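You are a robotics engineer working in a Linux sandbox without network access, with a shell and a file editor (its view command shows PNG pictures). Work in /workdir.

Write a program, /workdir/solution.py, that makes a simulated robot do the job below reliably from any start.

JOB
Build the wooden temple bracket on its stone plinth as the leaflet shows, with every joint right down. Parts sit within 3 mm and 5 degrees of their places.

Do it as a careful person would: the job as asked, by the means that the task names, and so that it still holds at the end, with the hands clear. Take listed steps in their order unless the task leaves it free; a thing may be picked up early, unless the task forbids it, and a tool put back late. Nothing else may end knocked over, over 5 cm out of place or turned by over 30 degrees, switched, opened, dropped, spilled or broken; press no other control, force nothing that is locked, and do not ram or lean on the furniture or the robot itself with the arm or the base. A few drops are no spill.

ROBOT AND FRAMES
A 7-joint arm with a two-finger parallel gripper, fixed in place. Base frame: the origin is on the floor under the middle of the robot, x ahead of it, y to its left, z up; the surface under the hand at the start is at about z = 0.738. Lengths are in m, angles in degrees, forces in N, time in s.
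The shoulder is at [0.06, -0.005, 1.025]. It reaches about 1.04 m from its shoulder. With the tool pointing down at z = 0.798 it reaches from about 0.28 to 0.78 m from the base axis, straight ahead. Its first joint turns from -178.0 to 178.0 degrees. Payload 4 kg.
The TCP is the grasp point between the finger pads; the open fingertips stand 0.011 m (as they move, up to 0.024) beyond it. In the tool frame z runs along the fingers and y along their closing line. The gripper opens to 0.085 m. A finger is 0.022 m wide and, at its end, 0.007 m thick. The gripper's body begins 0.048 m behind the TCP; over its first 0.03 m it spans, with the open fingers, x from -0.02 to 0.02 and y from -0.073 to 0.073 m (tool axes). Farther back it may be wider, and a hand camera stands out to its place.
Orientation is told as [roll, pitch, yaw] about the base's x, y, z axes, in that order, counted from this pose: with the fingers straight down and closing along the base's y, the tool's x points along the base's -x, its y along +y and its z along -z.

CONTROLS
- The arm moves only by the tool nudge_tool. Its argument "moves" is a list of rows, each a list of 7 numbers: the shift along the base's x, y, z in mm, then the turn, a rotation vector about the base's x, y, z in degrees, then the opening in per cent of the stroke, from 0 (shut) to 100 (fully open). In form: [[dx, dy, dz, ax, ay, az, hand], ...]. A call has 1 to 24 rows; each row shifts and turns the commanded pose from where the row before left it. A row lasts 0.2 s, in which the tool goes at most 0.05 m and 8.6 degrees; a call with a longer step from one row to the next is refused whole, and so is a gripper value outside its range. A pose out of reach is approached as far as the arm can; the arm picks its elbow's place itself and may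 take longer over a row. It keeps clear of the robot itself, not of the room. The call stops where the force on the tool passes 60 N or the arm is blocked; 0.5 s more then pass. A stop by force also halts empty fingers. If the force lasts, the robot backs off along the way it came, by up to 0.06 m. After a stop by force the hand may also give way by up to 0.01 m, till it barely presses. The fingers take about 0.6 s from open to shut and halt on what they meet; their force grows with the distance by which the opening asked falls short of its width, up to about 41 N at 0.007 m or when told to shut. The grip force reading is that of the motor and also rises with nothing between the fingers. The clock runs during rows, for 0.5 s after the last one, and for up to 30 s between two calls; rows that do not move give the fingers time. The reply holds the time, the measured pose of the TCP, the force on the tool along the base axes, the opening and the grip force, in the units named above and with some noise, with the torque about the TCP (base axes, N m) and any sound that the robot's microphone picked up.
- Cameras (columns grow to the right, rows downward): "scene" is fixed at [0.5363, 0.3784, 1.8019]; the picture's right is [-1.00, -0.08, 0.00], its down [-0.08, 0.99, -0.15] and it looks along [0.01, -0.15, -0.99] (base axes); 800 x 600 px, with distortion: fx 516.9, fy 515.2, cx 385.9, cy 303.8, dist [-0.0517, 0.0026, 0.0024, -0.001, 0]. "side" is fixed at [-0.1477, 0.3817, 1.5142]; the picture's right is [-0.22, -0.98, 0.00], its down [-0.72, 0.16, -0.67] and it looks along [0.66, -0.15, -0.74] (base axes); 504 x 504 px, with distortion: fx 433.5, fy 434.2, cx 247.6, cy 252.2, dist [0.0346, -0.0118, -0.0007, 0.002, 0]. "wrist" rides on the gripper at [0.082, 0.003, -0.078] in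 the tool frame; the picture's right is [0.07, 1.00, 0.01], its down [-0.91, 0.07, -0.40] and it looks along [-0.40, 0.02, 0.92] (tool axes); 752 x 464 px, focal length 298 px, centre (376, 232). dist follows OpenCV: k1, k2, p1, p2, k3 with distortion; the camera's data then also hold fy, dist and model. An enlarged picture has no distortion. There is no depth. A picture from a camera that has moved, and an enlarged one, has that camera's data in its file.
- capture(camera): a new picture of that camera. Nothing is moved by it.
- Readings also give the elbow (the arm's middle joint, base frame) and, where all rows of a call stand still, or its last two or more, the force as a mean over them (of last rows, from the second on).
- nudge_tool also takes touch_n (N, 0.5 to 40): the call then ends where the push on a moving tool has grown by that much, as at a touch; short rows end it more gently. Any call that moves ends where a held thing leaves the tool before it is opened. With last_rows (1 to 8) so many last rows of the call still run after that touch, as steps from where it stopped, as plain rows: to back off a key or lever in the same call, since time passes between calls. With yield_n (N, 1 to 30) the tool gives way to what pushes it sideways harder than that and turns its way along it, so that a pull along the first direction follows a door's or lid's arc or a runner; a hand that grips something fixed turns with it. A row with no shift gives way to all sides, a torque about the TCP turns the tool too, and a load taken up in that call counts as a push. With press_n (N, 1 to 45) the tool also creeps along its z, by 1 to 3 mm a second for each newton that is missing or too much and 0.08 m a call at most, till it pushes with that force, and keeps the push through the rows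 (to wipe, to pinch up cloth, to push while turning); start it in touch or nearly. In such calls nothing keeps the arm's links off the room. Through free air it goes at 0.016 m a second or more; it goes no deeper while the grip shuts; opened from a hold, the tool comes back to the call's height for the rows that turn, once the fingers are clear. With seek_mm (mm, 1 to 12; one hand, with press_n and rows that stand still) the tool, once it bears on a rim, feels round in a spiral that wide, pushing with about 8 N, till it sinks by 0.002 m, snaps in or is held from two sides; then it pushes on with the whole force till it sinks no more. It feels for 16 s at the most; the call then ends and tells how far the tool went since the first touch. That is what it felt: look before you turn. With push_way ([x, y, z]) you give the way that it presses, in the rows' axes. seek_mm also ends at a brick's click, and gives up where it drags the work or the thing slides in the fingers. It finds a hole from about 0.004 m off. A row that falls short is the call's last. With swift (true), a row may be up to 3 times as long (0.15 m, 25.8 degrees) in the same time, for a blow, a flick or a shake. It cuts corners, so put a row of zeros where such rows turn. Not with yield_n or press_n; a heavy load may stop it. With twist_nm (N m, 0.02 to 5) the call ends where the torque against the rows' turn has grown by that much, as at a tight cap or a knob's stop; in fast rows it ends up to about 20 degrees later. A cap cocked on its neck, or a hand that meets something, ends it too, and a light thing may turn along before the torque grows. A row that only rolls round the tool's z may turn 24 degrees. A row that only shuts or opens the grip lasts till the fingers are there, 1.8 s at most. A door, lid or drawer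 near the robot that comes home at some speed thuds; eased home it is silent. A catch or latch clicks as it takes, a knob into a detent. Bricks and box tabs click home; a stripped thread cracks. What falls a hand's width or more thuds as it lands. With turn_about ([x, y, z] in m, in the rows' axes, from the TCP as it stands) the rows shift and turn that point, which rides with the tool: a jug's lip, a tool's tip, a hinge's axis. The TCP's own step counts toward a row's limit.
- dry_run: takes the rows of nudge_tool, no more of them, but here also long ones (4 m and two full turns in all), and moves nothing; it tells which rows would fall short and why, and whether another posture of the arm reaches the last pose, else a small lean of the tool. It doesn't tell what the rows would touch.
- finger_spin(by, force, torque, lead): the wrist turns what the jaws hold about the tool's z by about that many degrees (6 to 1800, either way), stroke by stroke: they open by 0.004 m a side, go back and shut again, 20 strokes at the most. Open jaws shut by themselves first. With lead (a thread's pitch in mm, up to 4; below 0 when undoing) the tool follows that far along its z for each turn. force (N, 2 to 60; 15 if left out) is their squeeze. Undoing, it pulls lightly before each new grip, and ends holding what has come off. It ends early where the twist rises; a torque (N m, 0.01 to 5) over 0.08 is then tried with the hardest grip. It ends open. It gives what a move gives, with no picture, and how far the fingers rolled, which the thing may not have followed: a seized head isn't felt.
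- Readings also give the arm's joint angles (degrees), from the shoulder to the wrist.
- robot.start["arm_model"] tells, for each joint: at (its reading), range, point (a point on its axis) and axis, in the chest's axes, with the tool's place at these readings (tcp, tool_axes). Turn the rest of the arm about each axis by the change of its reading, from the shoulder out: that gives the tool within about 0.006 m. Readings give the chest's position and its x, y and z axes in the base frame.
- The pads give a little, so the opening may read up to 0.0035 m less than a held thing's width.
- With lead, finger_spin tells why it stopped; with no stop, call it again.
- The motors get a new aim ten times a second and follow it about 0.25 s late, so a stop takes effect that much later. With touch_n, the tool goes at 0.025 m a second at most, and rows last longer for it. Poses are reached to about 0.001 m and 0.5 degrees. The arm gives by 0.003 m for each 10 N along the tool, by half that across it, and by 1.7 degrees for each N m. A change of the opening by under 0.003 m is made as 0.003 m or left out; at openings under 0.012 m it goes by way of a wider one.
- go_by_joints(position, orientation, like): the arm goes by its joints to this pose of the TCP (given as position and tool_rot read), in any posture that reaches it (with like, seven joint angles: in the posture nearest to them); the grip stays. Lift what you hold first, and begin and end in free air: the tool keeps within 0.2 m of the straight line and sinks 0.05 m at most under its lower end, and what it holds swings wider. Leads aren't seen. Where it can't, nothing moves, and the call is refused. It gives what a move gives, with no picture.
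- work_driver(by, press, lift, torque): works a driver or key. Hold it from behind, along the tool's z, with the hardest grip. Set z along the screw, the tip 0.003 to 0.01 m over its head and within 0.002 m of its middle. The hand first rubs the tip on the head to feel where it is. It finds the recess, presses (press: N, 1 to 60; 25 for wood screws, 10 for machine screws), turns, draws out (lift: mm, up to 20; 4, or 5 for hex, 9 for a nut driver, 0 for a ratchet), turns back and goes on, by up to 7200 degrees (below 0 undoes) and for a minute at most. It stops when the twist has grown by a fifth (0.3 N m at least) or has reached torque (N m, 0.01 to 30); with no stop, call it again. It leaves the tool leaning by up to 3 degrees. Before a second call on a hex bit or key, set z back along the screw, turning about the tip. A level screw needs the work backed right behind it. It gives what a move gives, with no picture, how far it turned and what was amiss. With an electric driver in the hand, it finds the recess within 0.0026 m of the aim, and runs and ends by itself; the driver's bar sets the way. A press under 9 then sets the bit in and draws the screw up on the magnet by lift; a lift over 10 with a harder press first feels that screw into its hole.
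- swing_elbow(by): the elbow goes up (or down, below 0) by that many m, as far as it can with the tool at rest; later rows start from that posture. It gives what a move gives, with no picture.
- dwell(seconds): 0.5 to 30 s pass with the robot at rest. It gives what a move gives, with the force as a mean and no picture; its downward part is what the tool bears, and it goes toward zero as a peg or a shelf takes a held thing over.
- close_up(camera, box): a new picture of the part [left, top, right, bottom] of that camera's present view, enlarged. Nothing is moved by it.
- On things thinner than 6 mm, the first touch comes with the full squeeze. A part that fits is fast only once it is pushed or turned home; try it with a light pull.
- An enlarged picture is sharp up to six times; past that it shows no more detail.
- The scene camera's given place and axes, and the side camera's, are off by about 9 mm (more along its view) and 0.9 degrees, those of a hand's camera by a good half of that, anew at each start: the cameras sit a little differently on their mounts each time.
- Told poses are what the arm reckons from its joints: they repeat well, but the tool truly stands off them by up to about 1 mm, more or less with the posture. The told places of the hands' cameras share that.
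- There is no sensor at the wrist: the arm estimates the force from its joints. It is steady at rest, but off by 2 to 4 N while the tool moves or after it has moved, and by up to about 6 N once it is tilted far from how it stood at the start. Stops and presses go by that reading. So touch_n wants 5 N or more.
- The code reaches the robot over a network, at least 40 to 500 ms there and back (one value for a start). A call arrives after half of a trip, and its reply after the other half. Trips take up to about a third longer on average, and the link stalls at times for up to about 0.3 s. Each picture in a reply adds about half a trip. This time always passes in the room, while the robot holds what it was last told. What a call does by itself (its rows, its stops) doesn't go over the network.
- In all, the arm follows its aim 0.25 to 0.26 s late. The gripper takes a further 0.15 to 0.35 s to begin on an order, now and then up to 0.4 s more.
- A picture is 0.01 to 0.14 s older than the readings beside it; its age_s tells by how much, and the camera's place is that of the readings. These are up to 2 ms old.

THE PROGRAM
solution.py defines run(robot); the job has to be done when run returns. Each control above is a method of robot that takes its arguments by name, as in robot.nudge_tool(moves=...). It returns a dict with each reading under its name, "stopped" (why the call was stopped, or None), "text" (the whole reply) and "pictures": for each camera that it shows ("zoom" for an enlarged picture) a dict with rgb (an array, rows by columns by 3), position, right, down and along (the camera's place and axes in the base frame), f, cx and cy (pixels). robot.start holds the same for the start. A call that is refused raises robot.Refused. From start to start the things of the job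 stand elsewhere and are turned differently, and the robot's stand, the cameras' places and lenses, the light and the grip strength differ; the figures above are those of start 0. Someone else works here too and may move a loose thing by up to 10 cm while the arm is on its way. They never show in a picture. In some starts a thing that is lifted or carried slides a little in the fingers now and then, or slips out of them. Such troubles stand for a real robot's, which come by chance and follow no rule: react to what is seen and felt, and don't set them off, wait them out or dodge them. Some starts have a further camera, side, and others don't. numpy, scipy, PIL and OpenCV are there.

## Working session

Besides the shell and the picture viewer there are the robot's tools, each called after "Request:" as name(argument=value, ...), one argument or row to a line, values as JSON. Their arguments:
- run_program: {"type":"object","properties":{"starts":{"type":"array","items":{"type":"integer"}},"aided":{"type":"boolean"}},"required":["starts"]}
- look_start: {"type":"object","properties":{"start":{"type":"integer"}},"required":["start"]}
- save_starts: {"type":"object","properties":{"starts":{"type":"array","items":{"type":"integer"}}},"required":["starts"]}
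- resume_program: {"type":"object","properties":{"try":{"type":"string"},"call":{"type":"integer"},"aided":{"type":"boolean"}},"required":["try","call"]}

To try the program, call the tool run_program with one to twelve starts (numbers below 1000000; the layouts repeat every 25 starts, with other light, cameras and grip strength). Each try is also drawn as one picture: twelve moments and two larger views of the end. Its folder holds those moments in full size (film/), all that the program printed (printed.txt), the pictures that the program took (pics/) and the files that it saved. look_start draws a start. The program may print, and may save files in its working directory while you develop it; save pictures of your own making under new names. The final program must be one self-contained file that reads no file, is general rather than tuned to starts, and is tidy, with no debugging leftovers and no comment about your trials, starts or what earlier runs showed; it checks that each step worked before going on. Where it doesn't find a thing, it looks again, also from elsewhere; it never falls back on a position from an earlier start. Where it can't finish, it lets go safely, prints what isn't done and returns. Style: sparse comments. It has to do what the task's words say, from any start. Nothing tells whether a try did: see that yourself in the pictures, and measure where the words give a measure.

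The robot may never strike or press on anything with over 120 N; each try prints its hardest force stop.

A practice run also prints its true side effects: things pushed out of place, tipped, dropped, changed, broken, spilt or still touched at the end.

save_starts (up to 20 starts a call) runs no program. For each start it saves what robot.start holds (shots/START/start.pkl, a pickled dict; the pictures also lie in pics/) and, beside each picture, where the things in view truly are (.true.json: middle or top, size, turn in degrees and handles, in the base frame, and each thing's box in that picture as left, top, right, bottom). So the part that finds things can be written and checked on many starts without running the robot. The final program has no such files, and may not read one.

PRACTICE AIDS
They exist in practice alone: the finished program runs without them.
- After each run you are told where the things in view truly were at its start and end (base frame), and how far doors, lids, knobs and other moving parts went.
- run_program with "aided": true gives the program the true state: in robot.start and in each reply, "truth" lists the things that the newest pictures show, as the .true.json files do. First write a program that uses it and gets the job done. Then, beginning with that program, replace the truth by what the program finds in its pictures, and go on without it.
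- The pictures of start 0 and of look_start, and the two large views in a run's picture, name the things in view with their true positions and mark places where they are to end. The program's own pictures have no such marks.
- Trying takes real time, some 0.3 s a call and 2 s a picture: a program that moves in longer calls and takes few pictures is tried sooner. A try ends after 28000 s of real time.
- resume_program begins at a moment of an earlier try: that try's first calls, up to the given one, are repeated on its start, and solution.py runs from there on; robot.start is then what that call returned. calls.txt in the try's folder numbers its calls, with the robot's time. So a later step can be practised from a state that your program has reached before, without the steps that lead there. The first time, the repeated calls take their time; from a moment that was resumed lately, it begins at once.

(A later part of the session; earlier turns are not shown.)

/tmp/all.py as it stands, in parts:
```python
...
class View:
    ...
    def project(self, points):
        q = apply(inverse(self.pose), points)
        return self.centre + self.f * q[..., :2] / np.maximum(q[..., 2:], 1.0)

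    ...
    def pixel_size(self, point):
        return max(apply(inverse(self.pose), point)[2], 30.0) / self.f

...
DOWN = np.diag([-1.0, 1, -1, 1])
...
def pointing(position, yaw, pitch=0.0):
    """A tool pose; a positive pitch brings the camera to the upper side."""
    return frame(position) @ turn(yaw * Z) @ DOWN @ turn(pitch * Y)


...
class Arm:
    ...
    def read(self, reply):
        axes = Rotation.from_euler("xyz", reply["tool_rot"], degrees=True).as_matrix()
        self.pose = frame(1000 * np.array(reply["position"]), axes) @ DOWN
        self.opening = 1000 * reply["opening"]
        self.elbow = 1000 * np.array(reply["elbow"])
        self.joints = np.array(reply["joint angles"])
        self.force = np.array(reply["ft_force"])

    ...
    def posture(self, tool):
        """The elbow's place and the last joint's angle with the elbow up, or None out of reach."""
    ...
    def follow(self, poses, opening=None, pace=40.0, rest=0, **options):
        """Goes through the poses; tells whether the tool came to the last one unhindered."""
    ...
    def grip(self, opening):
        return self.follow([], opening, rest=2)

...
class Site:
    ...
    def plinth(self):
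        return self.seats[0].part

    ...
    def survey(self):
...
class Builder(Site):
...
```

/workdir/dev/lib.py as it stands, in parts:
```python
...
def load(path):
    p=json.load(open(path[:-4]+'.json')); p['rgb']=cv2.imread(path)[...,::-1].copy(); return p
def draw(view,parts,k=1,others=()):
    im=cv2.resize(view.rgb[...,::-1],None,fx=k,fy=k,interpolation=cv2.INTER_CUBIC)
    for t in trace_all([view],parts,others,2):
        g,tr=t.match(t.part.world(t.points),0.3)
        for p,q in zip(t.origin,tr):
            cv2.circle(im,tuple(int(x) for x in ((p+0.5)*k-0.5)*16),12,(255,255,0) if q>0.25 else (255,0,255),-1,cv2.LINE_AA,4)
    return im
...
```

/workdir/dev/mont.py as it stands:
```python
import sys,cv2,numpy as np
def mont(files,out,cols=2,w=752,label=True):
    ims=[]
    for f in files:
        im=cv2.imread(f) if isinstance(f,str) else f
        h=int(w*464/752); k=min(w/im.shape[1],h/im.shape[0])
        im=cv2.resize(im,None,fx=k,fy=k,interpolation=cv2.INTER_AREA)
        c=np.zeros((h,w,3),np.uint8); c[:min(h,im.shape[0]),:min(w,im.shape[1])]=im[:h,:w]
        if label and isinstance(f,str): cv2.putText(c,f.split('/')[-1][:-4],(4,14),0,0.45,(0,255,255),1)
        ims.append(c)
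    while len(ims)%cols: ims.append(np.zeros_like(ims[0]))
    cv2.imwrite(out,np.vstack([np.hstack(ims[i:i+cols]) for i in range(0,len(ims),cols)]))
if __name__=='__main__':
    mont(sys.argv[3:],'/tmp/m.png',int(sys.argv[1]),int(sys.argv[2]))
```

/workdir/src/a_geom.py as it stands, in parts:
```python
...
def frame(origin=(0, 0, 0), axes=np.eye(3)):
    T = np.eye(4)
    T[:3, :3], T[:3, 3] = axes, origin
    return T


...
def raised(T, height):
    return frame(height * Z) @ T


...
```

Request:
run_program(
  starts=[1],
)

```text
start 1: the program ran to its end; ended at 109 s after 85 calls; force stops 0; side effects: wj column is still touched; picture: runs/009_start1/film.png
truly, at the start (base frame, m): stone plinth middle [0.581, 0.052, 0.758], turned -119.0 degrees; round column middle [0.686, -0.039, 0.765], turned 119.0 degrees; large cross block middle [0.387, -0.221, 0.749], turned -133.0 degrees; short blue arm middle [0.424, 0.153, 0.749], turned 112.0 degrees; short green arm middle [0.453, 0.269, 0.749], turned 110.0 degrees; grooved block middle [0.513, -0.097, 0.744], turned 104.0 degrees; grooved block middle [0.422, -0.323, 0.744], turned 147.0 degrees; grooved block middle [0.575, -0.11, 0.744], turned -149.0 degrees; grooved block middle [0.706, 0.012, 0.744], turned 41.0 degrees; small cross block middle [0.381, -0.072, 0.744], turned 36.0 degrees; long blue arm middle [0.608, 0.182, 0.749], turned -5.0 degrees; long green arm middle [0.589, 0.262, 0.749], turned -12.0 degrees; grooved block middle [0.618, -0.268, 0.744], turned 119.0 degrees; grooved block middle [0.712, 0.102, 0.744], turned -156.0 degrees; grooved block middle [0.621, -0.153, 0.744], turned -67.0 degrees; grooved block middle [0.53, -0.2, 0.744], turned -39.0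 degrees
truly, at the end (base frame, m): stone plinth middle [0.581, 0.052, 0.758], turned -119.0 degrees; round column middle [0.582, 0.051, 0.82], turned -29.0 degrees; large cross block middle [0.387, -0.221, 0.749], turned -133.0 degrees; short blue arm middle [0.424, 0.153, 0.749], turned 112.0 degrees; short green arm middle [0.453, 0.269, 0.749], turned 110.0 degrees; grooved block middle [0.513, -0.097, 0.744], turned 104.0 degrees; grooved block middle [0.422, -0.323, 0.744], turned 147.0 degrees; grooved block middle [0.575, -0.11, 0.744], turned -149.0 degrees; grooved block middle [0.706, 0.012, 0.744], turned 41.0 degrees; small cross block middle [0.381, -0.072, 0.744], turned 36.0 degrees; long blue arm middle [0.608, 0.182, 0.749], turned -5.0 degrees; long green arm middle [0.589, 0.262, 0.749], turned -12.0 degrees; grooved block middle [0.618, -0.268, 0.744], turned 119.0 degrees; grooved block middle [0.712, 0.102, 0.744], turned -156.0 degrees; grooved block middle [0.621, -0.153, 0.744], turned -67.0 degrees; grooved block middle [0.53, -0.2, 0.744], turned -39.0 degrees
260.52 749.52] 0.90 0.00
 57   62   58 found blue beam [596.65 350.5  744.62] 0.90 0.00
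 57   62   58 found grooved block [ 529.19 -199.61  744.62] 0.89 0.00
 57   62   58 found grooved block [705.22  11.58 744.62] 0.89 0.00
 57   62   58 found short green arm [453.48 267.85 749.52] 0.88 0.00
 57   62   58 found large cross block [ 386.87 -219.31  749.52] 0.87 0.00
 57   62   58 found blue beam [638.22 302.93 744.62] 0.87 0.00
 57   62   58 found grooved block [711.51 101.44 744.62] 0.86 0.00
 57   62   58 found long blue arm [607.45 181.18 749.52] 0.85 0.00
 57   62   58 found grooved block [ 616.81 -267.52  744.62] 0.83 0.00
 57   62   58 found grooved block [ 620.09 -152.7   744.62] 0.82 0.00
 57   62   58 found grooved block [512.23 -96.5  744.62] 0.68 0.00
 71   76   71 found grooved block [ 420.58 -321.47  744.62] 0.90 0.00
 71   76   75 calibrated 734.16 0.98 [0.68 0.69 0.71 0.72 0.75 0.75 0.76 0.77 0.8  0.81 0.82 0.84 0.86 0.88 0.89 0.89 0.9  0.91 0.95] Counter()
 71   76   75 plaque [0. 0. 1. 0.]
 71   76   75 === plan column 0.28 (7 23.64 15.00 [-9.37 -0.   51.81])
 74   90   80 locate column [0.45 0.42 0.32] 1.00
 77   96   83 gripped 37.50 37.43 [1.6 2.1 0.4]
 80  102   89 held [ 0.29 -0.03  0.54] [ 0.04 -0.1  -0.5 ] (0.99)
 80  102   89 tower [-0.12  0.05 -1.02] 0.84 (0.84)
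 80  102   89   sight [ 0.85  1.29 34.75] [-0.26 -0.15  0.64] F [ 0.9  1.8 -0.4]
 82  104   90 held [-0.01  0.04 -0.06] [-0.03 -0.06 -0.07] (0.98)
 82  104   91 tower [-0.41 -0.03  0.19] 0.81 (0.81)
 82  104   91   sight [ 0.73  0.75 21.3 ] [-0.32 -0.16  0.22] F [ 1.5  1.5 -0.3]
 83  107   93 stopped stopped in row 15: the force on the tool changed by as much as was asked; the commanded pose now lies on the row's line, as far along as the tool got [1.8 2.6 0.1]
 84  107   94 held [-0.07  0.02 -0.06] [-0.03 -0.15  0.03] (0.98)
 84  107   94 tower [ 0.3  -0.04 -0.01] 0.68 (0.68)
 84  107   94   sight [0.29 0.43 5.43] [-0.02  0.01  0.18] F [1.8 2.6 0.1]
Traceback (most recent call last):
  File "solution.py", line 1623, in run
    _run(_spy)
    ~~~~^^^^^^
  File "solution.py", line 1582, in run
    Builder(Arm(robot)).build()
    ~~~~~~~~~~~~~~~~~~~~~~~~~^^
  File "solution.py", line 1578, in build
    self.fill(seat)
    ~~~~~~~~~^^^^^^
  File "solution.py", line 1566, in fill
    self.insert(seat, way)
    ~~~~~~~~~~~^^^^^^^^^^^
  File "solution.py", line 1544, in insert
    raise Trouble(f"the {seat.kind} does not go down")
<run_path>.Trouble: the column does not go down
```

```bash
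cd /workdir/runs/009_start1 && ls && head -20 printed.txt && python - <<'E'
import pickle
st,log=pickle.load(open('log.pkl','rb'))
for i,(n,kw,r) in enumerate(log,1):
    if i>=72 and n=='nudge_tool': print(i,n,len(kw['moves']),{k:v for k,v in kw.items() if k!='moves'}, r['text'].replace('\n',' | ')[:420])
E
python /workdir/dev/mont.py 2 750 v074*.jpg v080*.jpg v082*.jpg v084*.jpg
```

```text
calls.txt
film
film.png
log.pkl
pics
printed.txt
solution.py
v074_locate.jpg
v080_tower.jpg
v082_tower.jpg
v084_tower.jpg
 40   50   38 plinth 13 0.66 0.58
 57   62   58 found column [685.02 -39.6  765.18] 0.97 0.00
 57   62   58 found green beam [619.82 391.93 744.62] 0.96 0.00
 57   62   58 found green beam [606.18 454.71 744.62] 0.93 0.00
 57   62   58 found small cross block [380.51 -71.07 744.62] 0.93 0.00
 57   62   58 found grooved block [ 574.28 -109.76  744.62] 0.92 0.00
 57   62   58 found short blue arm [424.74 152.88 749.52] 0.91 0.00
 57   62   58 found long green arm [589.23 260.52 749.52] 0.90 0.00
 57   62   58 found blue beam [596.65 350.5  744.62] 0.90 0.00
 57   62   58 found grooved block [ 529.19 -199.61  744.62] 0.89 0.00
 57   62   58 found grooved block [705.22  11.58 744.62] 0.89 0.00
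 57   62   58 found short green arm [453.48 267.85 749.52] 0.88 0.00
 57   62   58 found large cross block [ 386.87 -219.31  749.52] 0.87 0.00
 57   62   58 found blue beam [638.22 302.93 744.62] 0.87 0.00
 57   62   58 found grooved block [711.51 101.44 744.62] 0.86 0.00
 57   62   58 found long blue arm [607.45 181.18 749.52] 0.85 0.00
 57   62   58 found grooved block [ 616.81 -267.52  744.62] 0.83 0.00
 57   62   58 found grooved block [ 620.09 -152.7   744.62] 0.82 0.00
 57   62   58 found grooved block [512.23 -96.5  744.62] 0.68 0.00
 71   76   71 found grooved block [ 420.58 -321.47  744.62] 0.90 0.00
72 nudge_tool 24 {} time_s: 88.1 | position: [0.6579, -0.0108, 0.852] | tool_rot: [2.6, 14.7, -57.3] | ft_force: [1.4, 1.7, 0.7] | wrist_torque: [-0.17, 0.29, 0.11] | opening: 0.0513 | grip_force: 0.0 | joint angles: [-11.8, 55.2, -9.9, 57.1, -5.1, 75.3, 129.6] | elbow: [0.3959, -0.0761, 1.2659] | joints allow a turn about the tool's z of: [330.0, -70.0] | chest position: [-0.0001, -0.0, 1.0249] | chest axes: [[1.0, 0.0, 0.0], [0.0, 1.0
73 nudge_tool 5 {} time_s: 89.7 | position: [0.6873, -0.0434, 0.836] | tool_rot: [0.1, 15.0, -59.8] | ft_force: [1.9, 1.9, 1.3] | mean force: [2.07, 1.61, 1.5] | wrist_torque: [-0.25, 0.38, 0.16] | opening: 0.0513 | grip_force: 0.1 | joint angles: [-12.4, 63.0, -8.5, 42.6, -4.4, 83.9, 128.9] | elbow: [0.425, -0.0863, 1.217] | joints allow a turn about the tool's z of: [320.0, -50.0] | chest position: [-0.0001, -0.0, 1.0249] | chest axe
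75 nudge_tool 2 {} time_s: 91.5 | position: [0.6881, -0.0426, 0.8194] | tool_rot: [0.2, 15.0, -61.3] | ft_force: [1.3, 2.3, 1.3] | wrist_torque: [-0.36, 0.37, 0.17] | opening: 0.0513 | grip_force: 0.1 | joint angles: [-12.5, 63.7, -8.4, 44.2, -4.6, 81.3, 127.9] | elbow: [0.427, -0.087, 1.212] | joints allow a turn about the tool's z of: [320.0, -50.0] | chest position: [-0.0001, -0.0, 1.0249] | chest axes: [[1.0, 0.0, 0.0], [0.0, 1.0, 
76 nudge_tool 8 {'touch_n': 9} time_s: 93.6 | position: [0.6872, -0.0435, 0.7874] | tool_rot: [0.1, 15.1, -61.3] | ft_force: [1.7, 1.9, 0.5] | wrist_torque: [-0.22, 0.26, 0.21] | opening: 0.0513 | grip_force: 0.1 | joint angles: [-12.7, 65.7, -8.5, 45.9, -4.4, 77.8, 128.5] | elbow: [0.4331, -0.089, 1.199] | joints allow a turn about the tool's z of: [320.0, -60.0] | chest position: [-0.0001, -0.0, 1.0249] | chest axes: [[1.0, 0.0, 0.0], [0.0, 1.0,
77 nudge_tool 2 {} time_s: 95.5 | position: [0.6877, -0.0435, 0.7875] | tool_rot: [0.1, 15.1, -61.6] | ft_force: [1.6, 2.1, 0.4] | mean force: [1.65, 2.06, 0.37] | wrist_torque: [-0.21, 0.21, 0.12] | opening: 0.0375 | grip_force: 32.5 | joint angles: [-12.7, 65.7, -8.5, 45.8, -4.5, 77.8, 128.2] | elbow: [0.4331, -0.089, 1.199] | joints allow a turn about the tool's z of: [320.0, -60.0] | chest position: [-0.0001, -0.0, 1.0249] | chest 
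78 nudge_tool 3 {} time_s: 96.6 | position: [0.688, -0.0435, 0.802] | tool_rot: [0.2, 15.0, -61.6] | ft_force: [0.9, 2.2, -1.0] | wrist_torque: [-0.09, 0.2, -0.06] | opening: 0.0375 | grip_force: 32.9 | joint angles: [-12.7, 64.8, -8.6, 45.2, -4.4, 79.3, 128.0] | elbow: [0.4299, -0.0889, 1.205] | joints allow a turn about the tool's z of: [320.0, -50.0] | chest position: [-0.0001, -0.0, 1.0249] | chest axes: [[1.0, 0.0, 0.0], [0.0, 1.0
79 nudge_tool 24 {} time_s: 102.2 | position: [0.5781, 0.0524, 0.8496] | tool_rot: [-0.1, 14.8, 150.7] | ft_force: [0.9, 1.8, -0.4] | mean force: [0.69, 1.82, -0.34] | wrist_torque: [-0.28, 0.15, -0.07] | opening: 0.0375 | grip_force: 32.8 | joint angles: [39.1, 39.7, 43.3, 102.1, -29.8, 37.5, -13.0] | elbow: [0.2761, 0.1661, 1.3459] | joints allow a turn about the tool's z of: [190.0, -270.0] | chest position: [-0.0001, -0.0, 1.0249] |
81 nudge_tool 4 {} time_s: 103.7 | position: [0.5776, 0.0531, 0.8365] | tool_rot: [-0.1, 14.8, 150.2] | ft_force: [1.5, 1.5, -0.3] | mean force: [1.54, 1.5, -0.36] | wrist_torque: [-0.15, 0.31, -0.02] | opening: 0.0375 | grip_force: 32.9 | joint angles: [38.5, 40.9, 42.2, 102.8, -30.8, 35.7, -12.8] | elbow: [0.2817, 0.1678, 1.3399] | joints allow a turn about the tool's z of: [190.0, -270.0] | chest position: [-0.0001, -0.0, 1.0249] | 
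83 nudge_tool 15 {'touch_n': 8} time_s: 107.3 | position: [0.5776, 0.0534, 0.8211] | tool_rot: [-0.3, 15.2, 150.1] | ft_force: [1.8, 2.6, 0.1] | wrist_torque: [-0.31, 0.28, 0.06] | opening: 0.0375 | grip_force: 33.0 | joint angles: [37.7, 42.1, 40.5, 104.0, -32.2, 32.6, -12.1] | elbow: [0.2898, 0.1691, 1.334] | joints allow a turn about the tool's z of: [190.0, -270.0] | chest position: [-0.0001, -0.0, 1.0249] | chest axes: [[1.0, 0.0, 0.0], [0.0, 
85 nudge_tool 6 {} time_s: 109.1 | position: [0.5771, 0.0529, 0.8421] | tool_rot: [-0.2, 15.3, 150.2] | ft_force: [0.7, 1.0, -0.8] | wrist_torque: [-0.13, 0.24, -0.17] | opening: 0.0375 | grip_force: 32.7 | joint angles: [39.1, 40.2, 42.5, 103.2, -30.1, 35.4, -13.4] | elbow: [0.278, 0.1679, 1.344] | joints allow a turn about the tool's z of: [190.0, -270.0] | chest position: [-0.0001, -0.0, 1.0249] | chest axes: [[1.0, 0.0, 0.0], [0.0,
```

View /tmp/m.png

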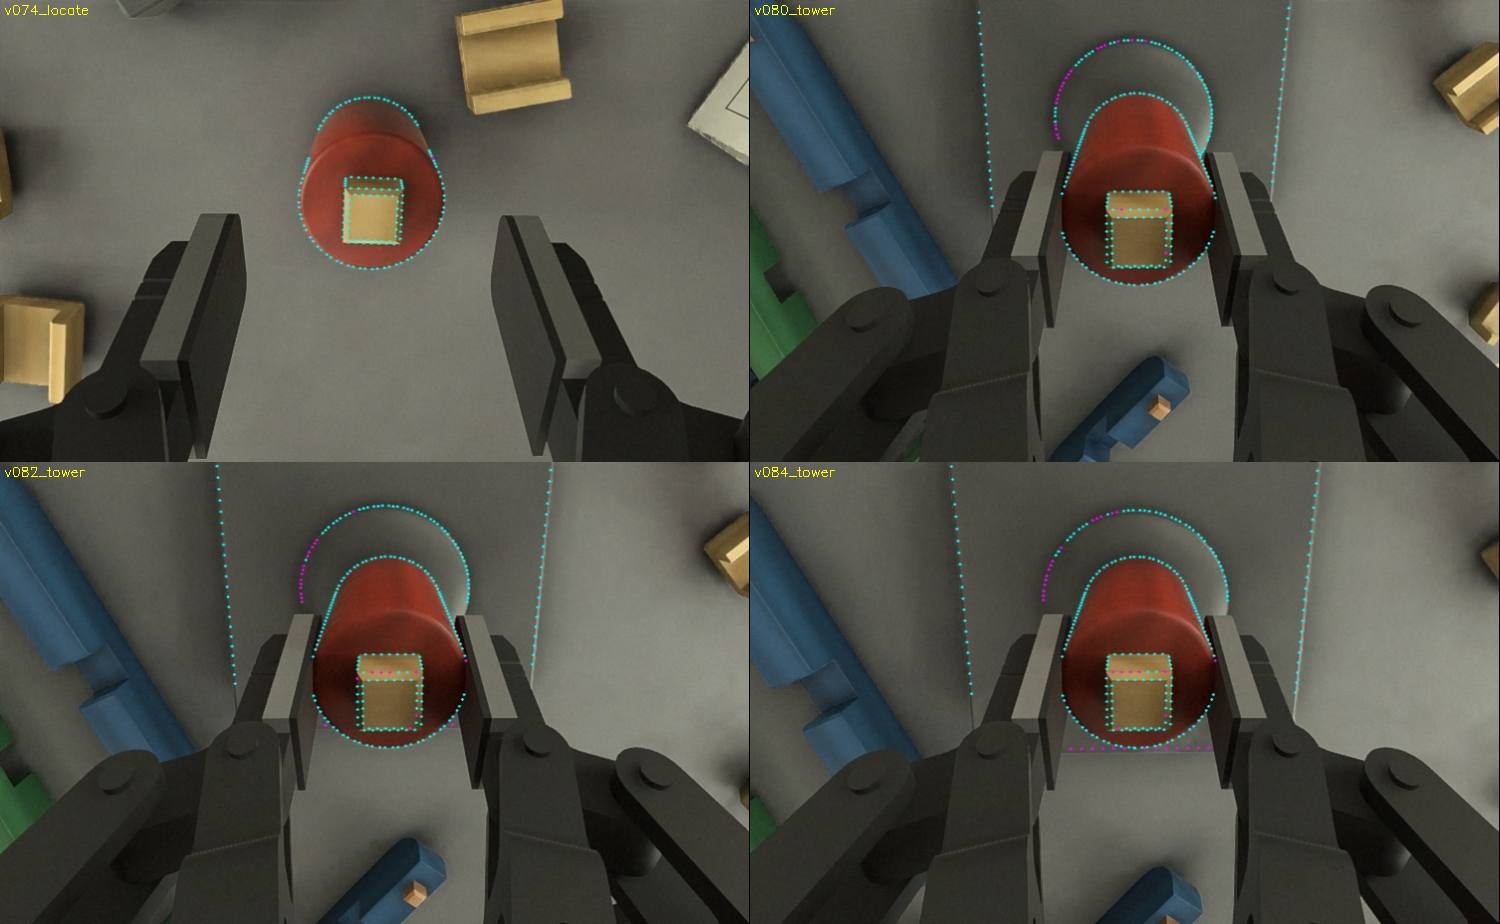

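```bash
cd /workdir && cat > solution.py <<'E'
def run(robot):
    print(robot.start['position'], robot.start['ft_force'])
    for k in range(14):
        r = robot.nudge_tool(moves=[[0,0,-1,0,0,0,0],[0]*7,[0]*7])
        print(k+1, r['position'], r['tool_rot'], r.get('mean force'), r['wrist_torque'], r['stopped'], [l for l in r['text'].splitlines() if 'sound' in l or 'click' in l])
    robot.close_up(camera='wrist', box=[200,100,552,317])
    for k in range(10):
        r = robot.nudge_tool(moves=[[0,0,2,0,0,0,0],[0]*7,[0]*7])
        print(k+1, r['position'], r['tool_rot'], r.get('mean force'), r['wrist_torque'], r['stopped'])
E
```

```text
(no output)
```

Request:
resume_program(
  try="009_start1",
  call=84,
)

```text
start 1: the program ran to its end; ended at 135 s after 25 calls; force stops 0; side effects: wj column is still touched; picture: runs/010_start1/film.png
truly, at the start (base frame, m): stone plinth middle [0.581, 0.052, 0.758], turned -119.0 degrees; round column middle [0.686, -0.039, 0.765], turned 119.0 degrees; large cross block middle [0.387, -0.221, 0.749], turned -133.0 degrees; short blue arm middle [0.424, 0.153, 0.749], turned 112.0 degrees; short green arm middle [0.453, 0.269, 0.749], turned 110.0 degrees; grooved block middle [0.513, -0.097, 0.744], turned 104.0 degrees; grooved block middle [0.422, -0.323, 0.744], turned 147.0 degrees; grooved block middle [0.575, -0.11, 0.744], turned -149.0 degrees; grooved block middle [0.706, 0.012, 0.744], turned 41.0 degrees; small cross block middle [0.381, -0.072, 0.744], turned 36.0 degrees; long blue arm middle [0.608, 0.182, 0.749], turned -5.0 degrees; long green arm middle [0.589, 0.262, 0.749], turned -12.0 degrees; grooved block middle [0.618, -0.268, 0.744], turned 119.0 degrees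; grooved block middle [0.712, 0.102, 0.744], turned -156.0 degrees; grooved block middle [0.621, -0.153, 0.744], turned -67.0 degrees; grooved block middle [0.53, -0.2, 0.744], turned -39.0 degrees
truly, at the end (base frame, m): stone plinth middle [0.581, 0.052, 0.758], turned -119.0 degrees; round column middle [0.581, 0.051, 0.807], turned -29.0 degrees; large cross block middle [0.387, -0.221, 0.749], turned -133.0 degrees; short blue arm middle [0.424, 0.153, 0.749], turned 112.0 degrees; short green arm middle [0.453, 0.269, 0.749], turned 110.0 degrees; grooved block middle [0.513, -0.097, 0.744], turned 104.0 degrees; grooved block middle [0.422, -0.323, 0.744], turned 147.0 degrees; grooved block middle [0.575, -0.11, 0.744], turned -149.0 degrees; grooved block middle [0.706, 0.012, 0.744], turned 41.0 degrees; small cross block middle [0.381, -0.072, 0.744], turned 36.0 degrees; long blue arm middle [0.608, 0.182, 0.749], turned -5.0 degrees; long green arm middle [0.589, 0.262, 0.749], turned -12.0 degrees; grooved block middle [0.618, -0.268, 0.744], turned 119.0 degrees; grooved block middle [0.712, 0.102, 0.744], turned -156.0 degrees; grooved block middle [0.621, -0.153, 0.744], turned -67.0 degrees; grooved block middle [0.53, -0.2, 0.744], turned -39.0 degrees
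[0.5772, 0.0535, 0.821] [1.8, 2.5, 0.1]
1 [0.5772, 0.0535, 0.821] [-0.2, 15.2, 150.1] [1.31, 2.03, 2.28] [-0.34, 0.34, 0.06] None []
2 [0.5772, 0.0535, 0.8209] [-0.2, 15.2, 150.1] [0.86, 1.96, 4.3] [-0.36, 0.4, 0.06] None []
3 [0.5772, 0.0535, 0.8209] [-0.2, 15.2, 150.1] [0.03, 2.0, 6.36] [-0.4, 0.42, 0.07] None []
4 [0.5772, 0.0535, 0.8209] [-0.2, 15.3, 150.1] [-0.84, 2.0, 8.23] [-0.26, 0.37, 0.06] None []
5 [0.5772, 0.0536, 0.8209] [-0.2, 15.4, 150.1] [-1.7, 2.02, 10.14] [-0.56, 0.33, 0.12] None []
6 [0.5772, 0.0536, 0.8209] [-0.2, 15.5, 150.1] [-2.42, 2.04, 12.01] [-0.39, 0.32, 0.06] None []
7 [0.5772, 0.0536, 0.8209] [-0.2, 15.5, 150.1] [-3.14, 1.99, 13.9] [-0.43, 0.25, 0.0] None []
8 [0.5772, 0.0536, 0.8209] [-0.2, 15.5, 150.1] [-3.95, 1.88, 15.85] [-0.44, 0.28, -0.03] None []
9 [0.5772, 0.0536, 0.8208] [-0.3, 15.5, 150.1] [-4.63, 1.81, 17.77] [-0.49, 0.28, 0.08] None []
10 [0.5772, 0.0536, 0.8208] [-0.3, 15.6, 150.1] [-5.32, 1.78, 19.68] [-0.51, 0.32, 0.08] None []
11 [0.5772, 0.0536, 0.8208] [-0.3, 15.6, 150.1] [-5.99, 1.72, 21.51] [-0.5, 0.4, 0.05] None []
12 [0.5777, 0.0536, 0.8203] [-0.3, 15.6, 150.0] [-6.32, 1.42, 22.33] [-0.49, 0.38, 0.03] None []
13 [0.5778, 0.0535, 0.8198] [-0.4, 15.6, 150.0] [-6.29, 1.46, 22.4] [-0.5, 0.36, 0.01] None []
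14 [0.5781, 0.0533, 0.818] [-0.4, 15.6, 150.0] [-5.74, 1.26, 21.8] [-0.44, 0.38, -0.05] None []
1 [0.5782, 0.0533, 0.818] [-0.3, 15.6, 150.0] [-3.22, 1.33, 17.2] [-0.46, 0.38, 0.05] None
2 [0.5782, 0.0533, 0.818] [-0.3, 15.5, 150.0] [-1.89, 1.38, 13.41] [-0.39, 0.15, -0.02] None
3 [0.5782, 0.0533, 0.818] [-0.3, 15.5, 150.1] [-0.6, 1.46, 9.6] [-0.36, 0.36, -0.1] None
4 [0.5782, 0.0533, 0.818] [-0.3, 15.5, 150.1] [0.64, 1.57, 5.82] [-0.41, 0.28, -0.04] None
5 [0.5778, 0.0533, 0.818] [-0.3, 15.4, 150.1] [1.96, 1.24, 2.44] [-0.4, 0.18, -0.01] None
6 [0.5778, 0.0533, 0.8184] [-0.2, 15.3, 150.1] [2.21, 1.45, -1.18] [-0.32, 0.18, -0.06] None
7 [0.5778, 0.0533, 0.8207] [-0.2, 15.3, 150.1] [1.02, 1.28, -0.77] [-0.15, 0.27, 0.01] None
8 [0.5777, 0.0534, 0.8226] [-0.2, 15.3, 150.2] [1.1, 1.52, -0.97] [-0.27, 0.28, -0.11] None
9 [0.5777, 0.0533, 0.8246] [-0.2, 15.2, 150.2] [0.63, 1.65, -0.96] [-0.32, 0.2, -0.23] None
10 [0.5779, 0.0531, 0.8265] [-0.2, 15.2, 150.1] [0.41, 1.63, -1.08] [-0.27, 0.21, -0.1] None
```

```bash
cd /workdir && cat > solution.py <<'E'
import sys
exec(''.join(open(f'/workdir/src/{n}.py').read() for n in ('a_geom','b_fit','c_arm','d_find','e_plan','f_site')))
E
cat src/[a-f]_*.py > solution.py; cat >> solution.py <<'E'
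def run(robot):
    import pickle
    class A(Arm):
        def __init__(s, robot):
            s.robot=robot; s.read(robot.start); s.aim,s.asked=s.pose,s.opening
            s.shoulder=np.array([60,-5,1025.]); s.upper,s.fore,s.hand=420.7,314.5,309.5; s.reach=720
    arm=A(robot)
    arm.grip(85)
    arm.follow([raised(arm.aim,120)])
    c=np.array([581,52,770.])
    for az,el,d in ((185,62,190),(170,72,200),):
        tool=pointing(c,az-180,el)
        tool=tool@frame((-20,0,-d+78))
        print(tool,arm.posture(tool))
        try:
            like=[0,30,0,100,0,-30,180]
            angles = Rotation.from_matrix((tool @ DOWN)[:3, :3]).as_euler("xyz", degrees=True)
            print(robot.dry_run(moves=[[0,0,0,0,0,0,100]])['text'][:100])
        except Exception as e: print(e)
    print(list(robot.start['pictures']))
    for cam in ('side','scene'):
        try: robot.capture(camera=cam)
        except Exception as e: print(e)
E
ls runs/009_start1/pics | head -50; ls runs/005_start11/pics | wc -l; ls runs/006_start11/pics;  ls runs/004_start11/pics | wc -l
```

```text
000_scene.json
000_scene.png
000_side.json
000_side.png
000_wrist.json
000_wrist.png
005_wrist.json
005_wrist.png
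007_wrist.json
007_wrist.png
009_wrist.json
009_wrist.png
011_wrist.json
011_wrist.png
014_wrist.json
014_wrist.png
016_wrist.json
016_wrist.png
018_wrist.json
018_wrist.png
020_wrist.json
020_wrist.png
023_wrist.json
023_wrist.png
025_wrist.json
025_wrist.png
027_wrist.json
027_wrist.png
030_wrist.json
030_wrist.png
032_wrist.json
032_wrist.png
035_wrist.json
035_wrist.png
037_wrist.json
037_wrist.png
040_wrist.json
040_wrist.png
042_wrist.json
042_wrist.png
045_wrist.json
045_wrist.png
047_wrist.json
047_wrist.png
051_scene.json
051_scene.png
053_scene.json
053_scene.png
054_zoom.json
054_zoom.png
212
000_scene.json
000_scene.png
000_side.json
000_side.png
000_wrist.json
000_wrist.png
093_zoom.json
093_zoom.png
108_zoom.json
108_zoom.png
22
```

View /workdir/runs/010_start1/film.png

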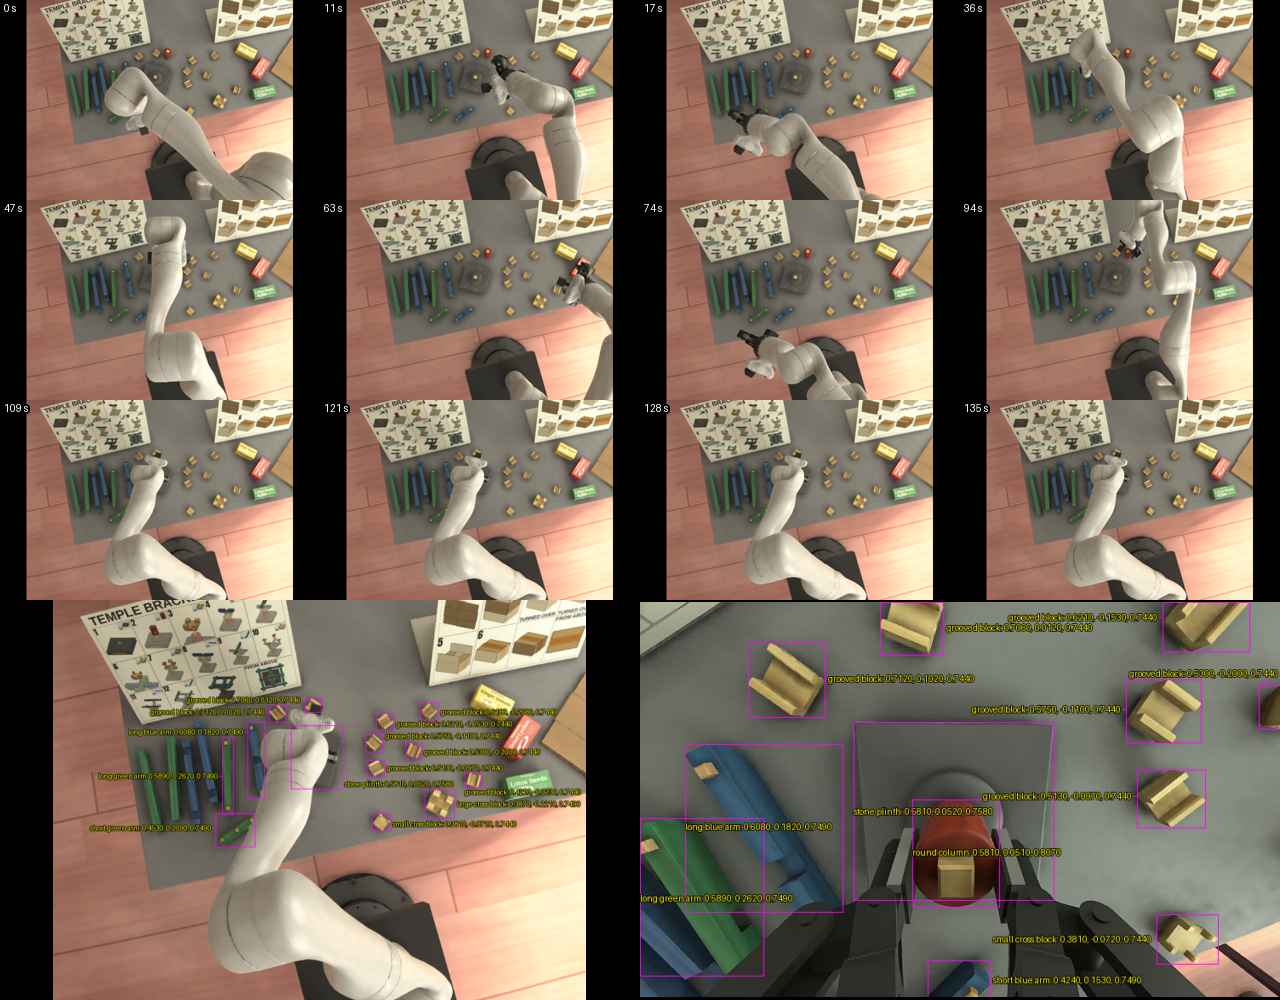

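```bash
cd /workdir && cat >> dev/lib.py <<'E'
class End(Exception): pass
class Replay:
    class Refused(Exception): pass
    def __init__(s,d,last=None):
        s.d=d if d.startswith('/') else '/workdir/runs/'+d
        s.start,s.log=pickle.load(open(s.d+'/log.pkl','rb'))[:2]; s.n=0; s.last=last or len(s.log)
    def __getattr__(s,name):
        def call(**kw):
            if s.n>=s.last: raise End()
            nm,k,r=s.log[s.n]; s.n+=1
            if nm!=name: raise End(f'diverged at {s.n}: {nm} vs {name}')
            if isinstance(r,str): raise s.Refused(r)
            r=dict(r); r['pictures']={c:dict(p,rgb=cv2.imread(f'{s.d}/pics/{s.n:03d}_{c}.png')[...,::-1].copy()) for c,p in r.get('pictures',{}).items()}
            return r
        return call
E
cat > /tmp/t.py <<'E'
exec(open('/workdir/dev/lib.py').read())
R=Replay('009_start1'); B=Builder(Arm(R))
views=[]
op=B.arm.picture
def pic(*a):
    v=op(*a); v.n=R.n; views.append(v); return v
B.arm.picture=pic
B.survey()
V={v.n:v for v in views}
ims=[]
for n in (32,35,42,47,16,18):
    v=V[n]; k=5
    im=draw(v,[B.plinth],k); raw=cv2.resize(v.rgb[...,::-1],None,fx=k,fy=k,interpolation=cv2.INTER_CUBIC)
    c=(v.project(B.plinth.centre)*k).astype(int); h=int(75/v.pixel_size(B.plinth.centre)*k)
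    im=im[max(c[1]-h,0):c[1]+h,max(c[0]-h,0):c[0]+h]
    cv2.imwrite(f'/tmp/p{n}.png',np.clip(im*1.6,0,255).astype(np.uint8))
E
python /tmp/t.py && python dev/mont.py 2 700 /tmp/p32.png /tmp/p35.png /tmp/p42.png /tmp/p47.png
```

```text
[ WARN:0@0.457] global loadsave.cpp:275 findDecoder imread_('/workdir/runs/009_start1/pics/004_wrist.png'): can't open/read file: check file path/integrity
Traceback (most recent call last):
  File "/tmp/t.py", line 8, in <module>
    B.survey()
    ~~~~~~~~^^
  File "/tmp/all.py", line 1241, in survey
    sweep.append(arm.picture("wrist"))
                 ~~~~~~~~~~~^^^^^^^^^
  File "/tmp/t.py", line 6, in pic
    v=op(*a); v.n=R.n; views.append(v); return v
  File "/tmp/all.py", line 712, in picture
    picture = self.robot.capture(camera=camera)["pictures"][camera]
              ~~~~~~~~~~~~~~~~~~^^^^^^^^^^^^^^^
  File "<string>", line 49, in call
TypeError: 'NoneType' object is not subscriptable
```

View /tmp/m.png

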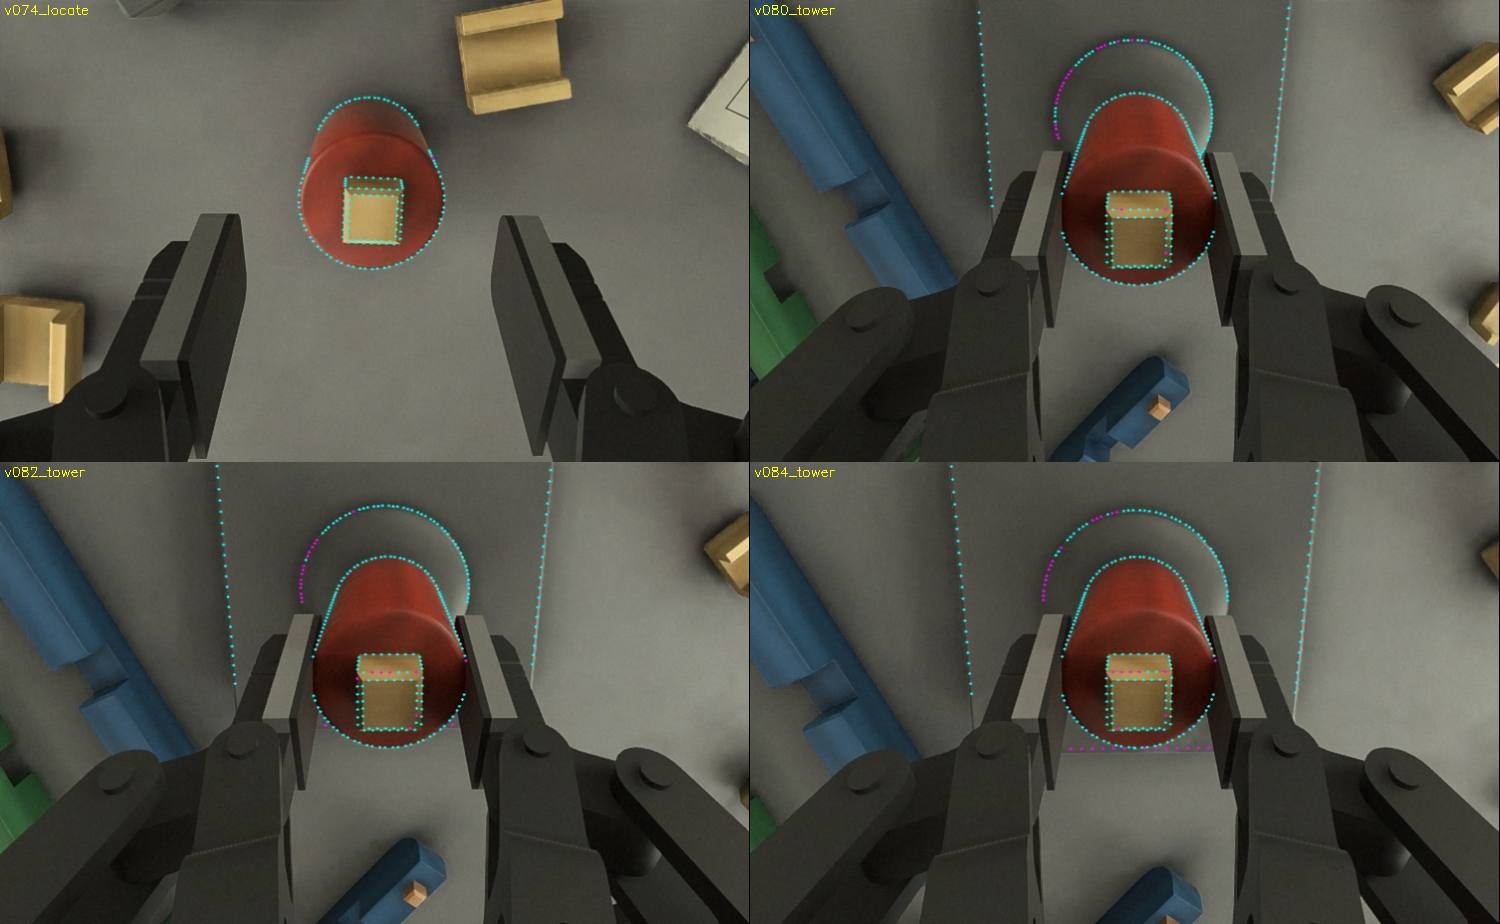

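```bash
cd /workdir && head -8 runs/009_start1/calls.txt | cut -c1-150; ls runs/009_start1/pics/*.png | wc -l; ls runs/009_start1/pics/*.png | tail -8; python - <<'E'
import re
s=open('/workdir/dev/lib.py').read()
s=s.replace("s.n=0; s.last=last or len(s.log)","s.n=0; s.last=last or len(s.log)\n        s.files=iter([f for f in sorted(glob.glob(s.d+'/pics/*.png'),key=lambda f:int(f.split('/')[-1].split('_')[0])) if '/000_' not in f])")
s=s.replace("cv2.imread(f'{s.d}/pics/{s.n:03d}_{c}.png')","cv2.imread(next(s.files))")
open('/workdir/dev/lib.py','w').write(s)
import pickle
st,log=pickle.load(open('/workdir/runs/009_start1/log.pkl','rb'))
print([i for i,(n,k,r) in enumerate(log,1) if n in('capture','close_up')])
E
sed -i 's/for n in (32,35,42,47,16,18)/for n in (31,34,41,46,15,17)/' /tmp/t.py; python /tmp/t.py && python dev/mont.py 2 700 /tmp/p31.png /tmp/p34.png /tmp/p41.png /tmp/p46.png
```

```text
1 0.8 s nudge_tool
2 4.3 s go_by_joints
3 5.5 s nudge_tool
4 5.5 s capture
5 6.9 s nudge_tool
6 6.9 s capture
7 8.3 s nudge_tool
8 8.4 s capture
52
runs/009_start1/pics/077_zoom.png
runs/009_start1/pics/078_zoom.png
runs/009_start1/pics/079_zoom.png
runs/009_start1/pics/080_zoom.png
runs/009_start1/pics/084_zoom.png
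runs/009_start1/pics/092_zoom.png
runs/009_start1/pics/094_zoom.png
runs/009_start1/pics/096_zoom.png
[4, 6, 8, 10, 12, 14, 16, 18, 20, 22, 24, 26, 28, 30, 32, 34, 36, 38, 40, 43, 45, 46, 47, 48, 49, 50, 51, 52, 53, 54, 55, 56, 57, 60, 61, 62, 63, 64, 65, 66, 67, 68, 69, 70, 71, 74, 80, 82, 84]Traceback (most recent call last):
  File "/tmp/t.py", line 12, in <module>
    v=V[n]; k=5
      ~^^^
KeyError: 31
```

View /tmp/m.png

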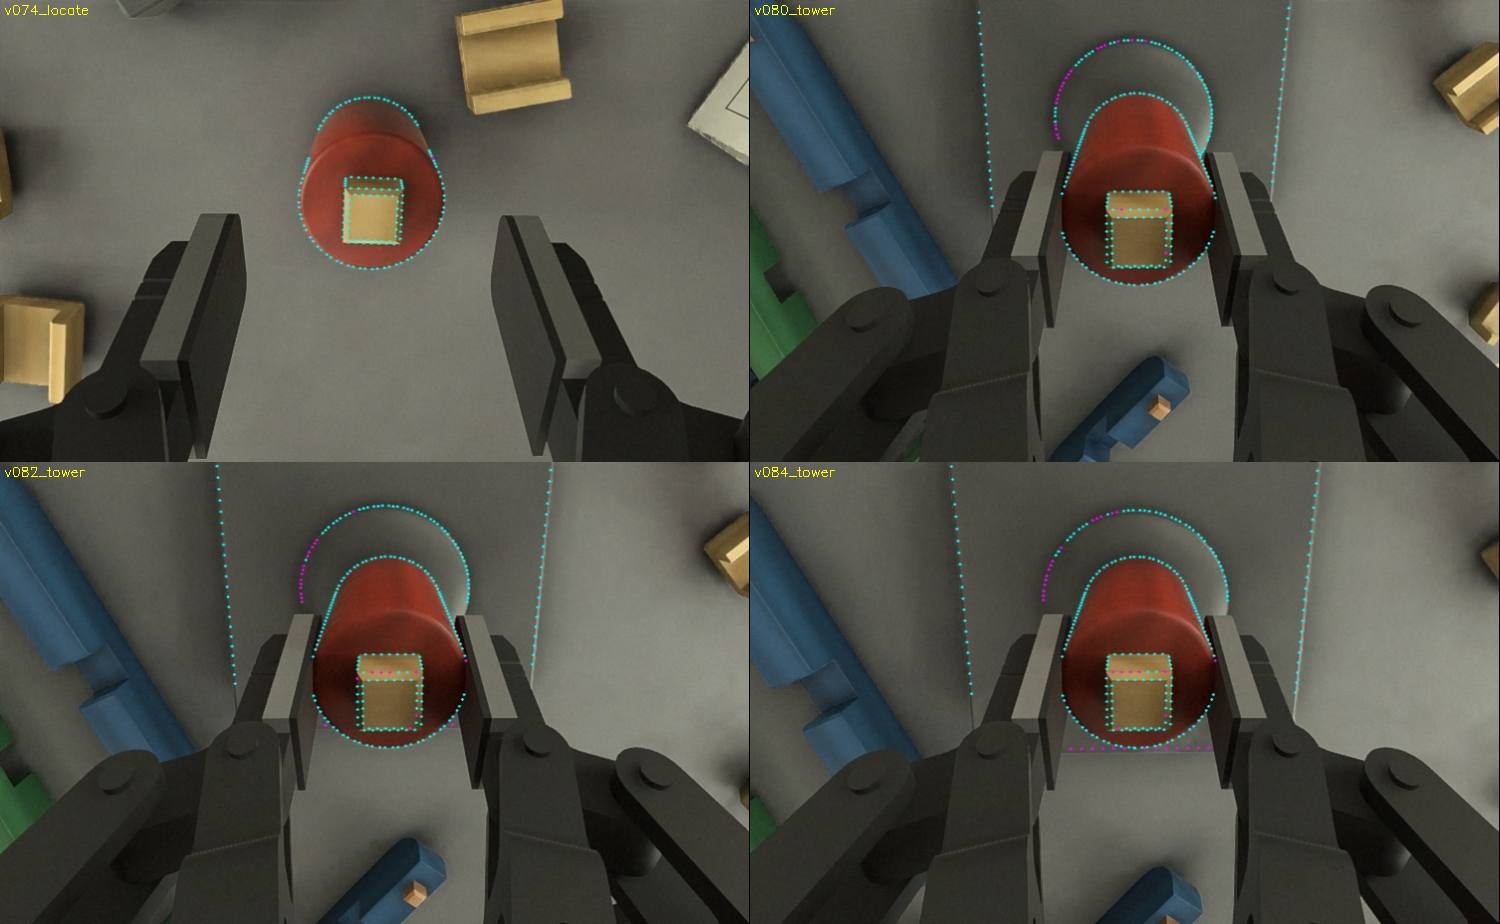

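```bash
cd /workdir && rm /tmp/m.png; sed -i 's/for n in (31,34,41,46,15,17)/for n in (28,30,36,40)/' /tmp/t.py; python /tmp/t.py && python dev/mont.py 2 600 /tmp/p28.png /tmp/p30.png /tmp/p36.png /tmp/p40.png
```

```text
(no output)
```

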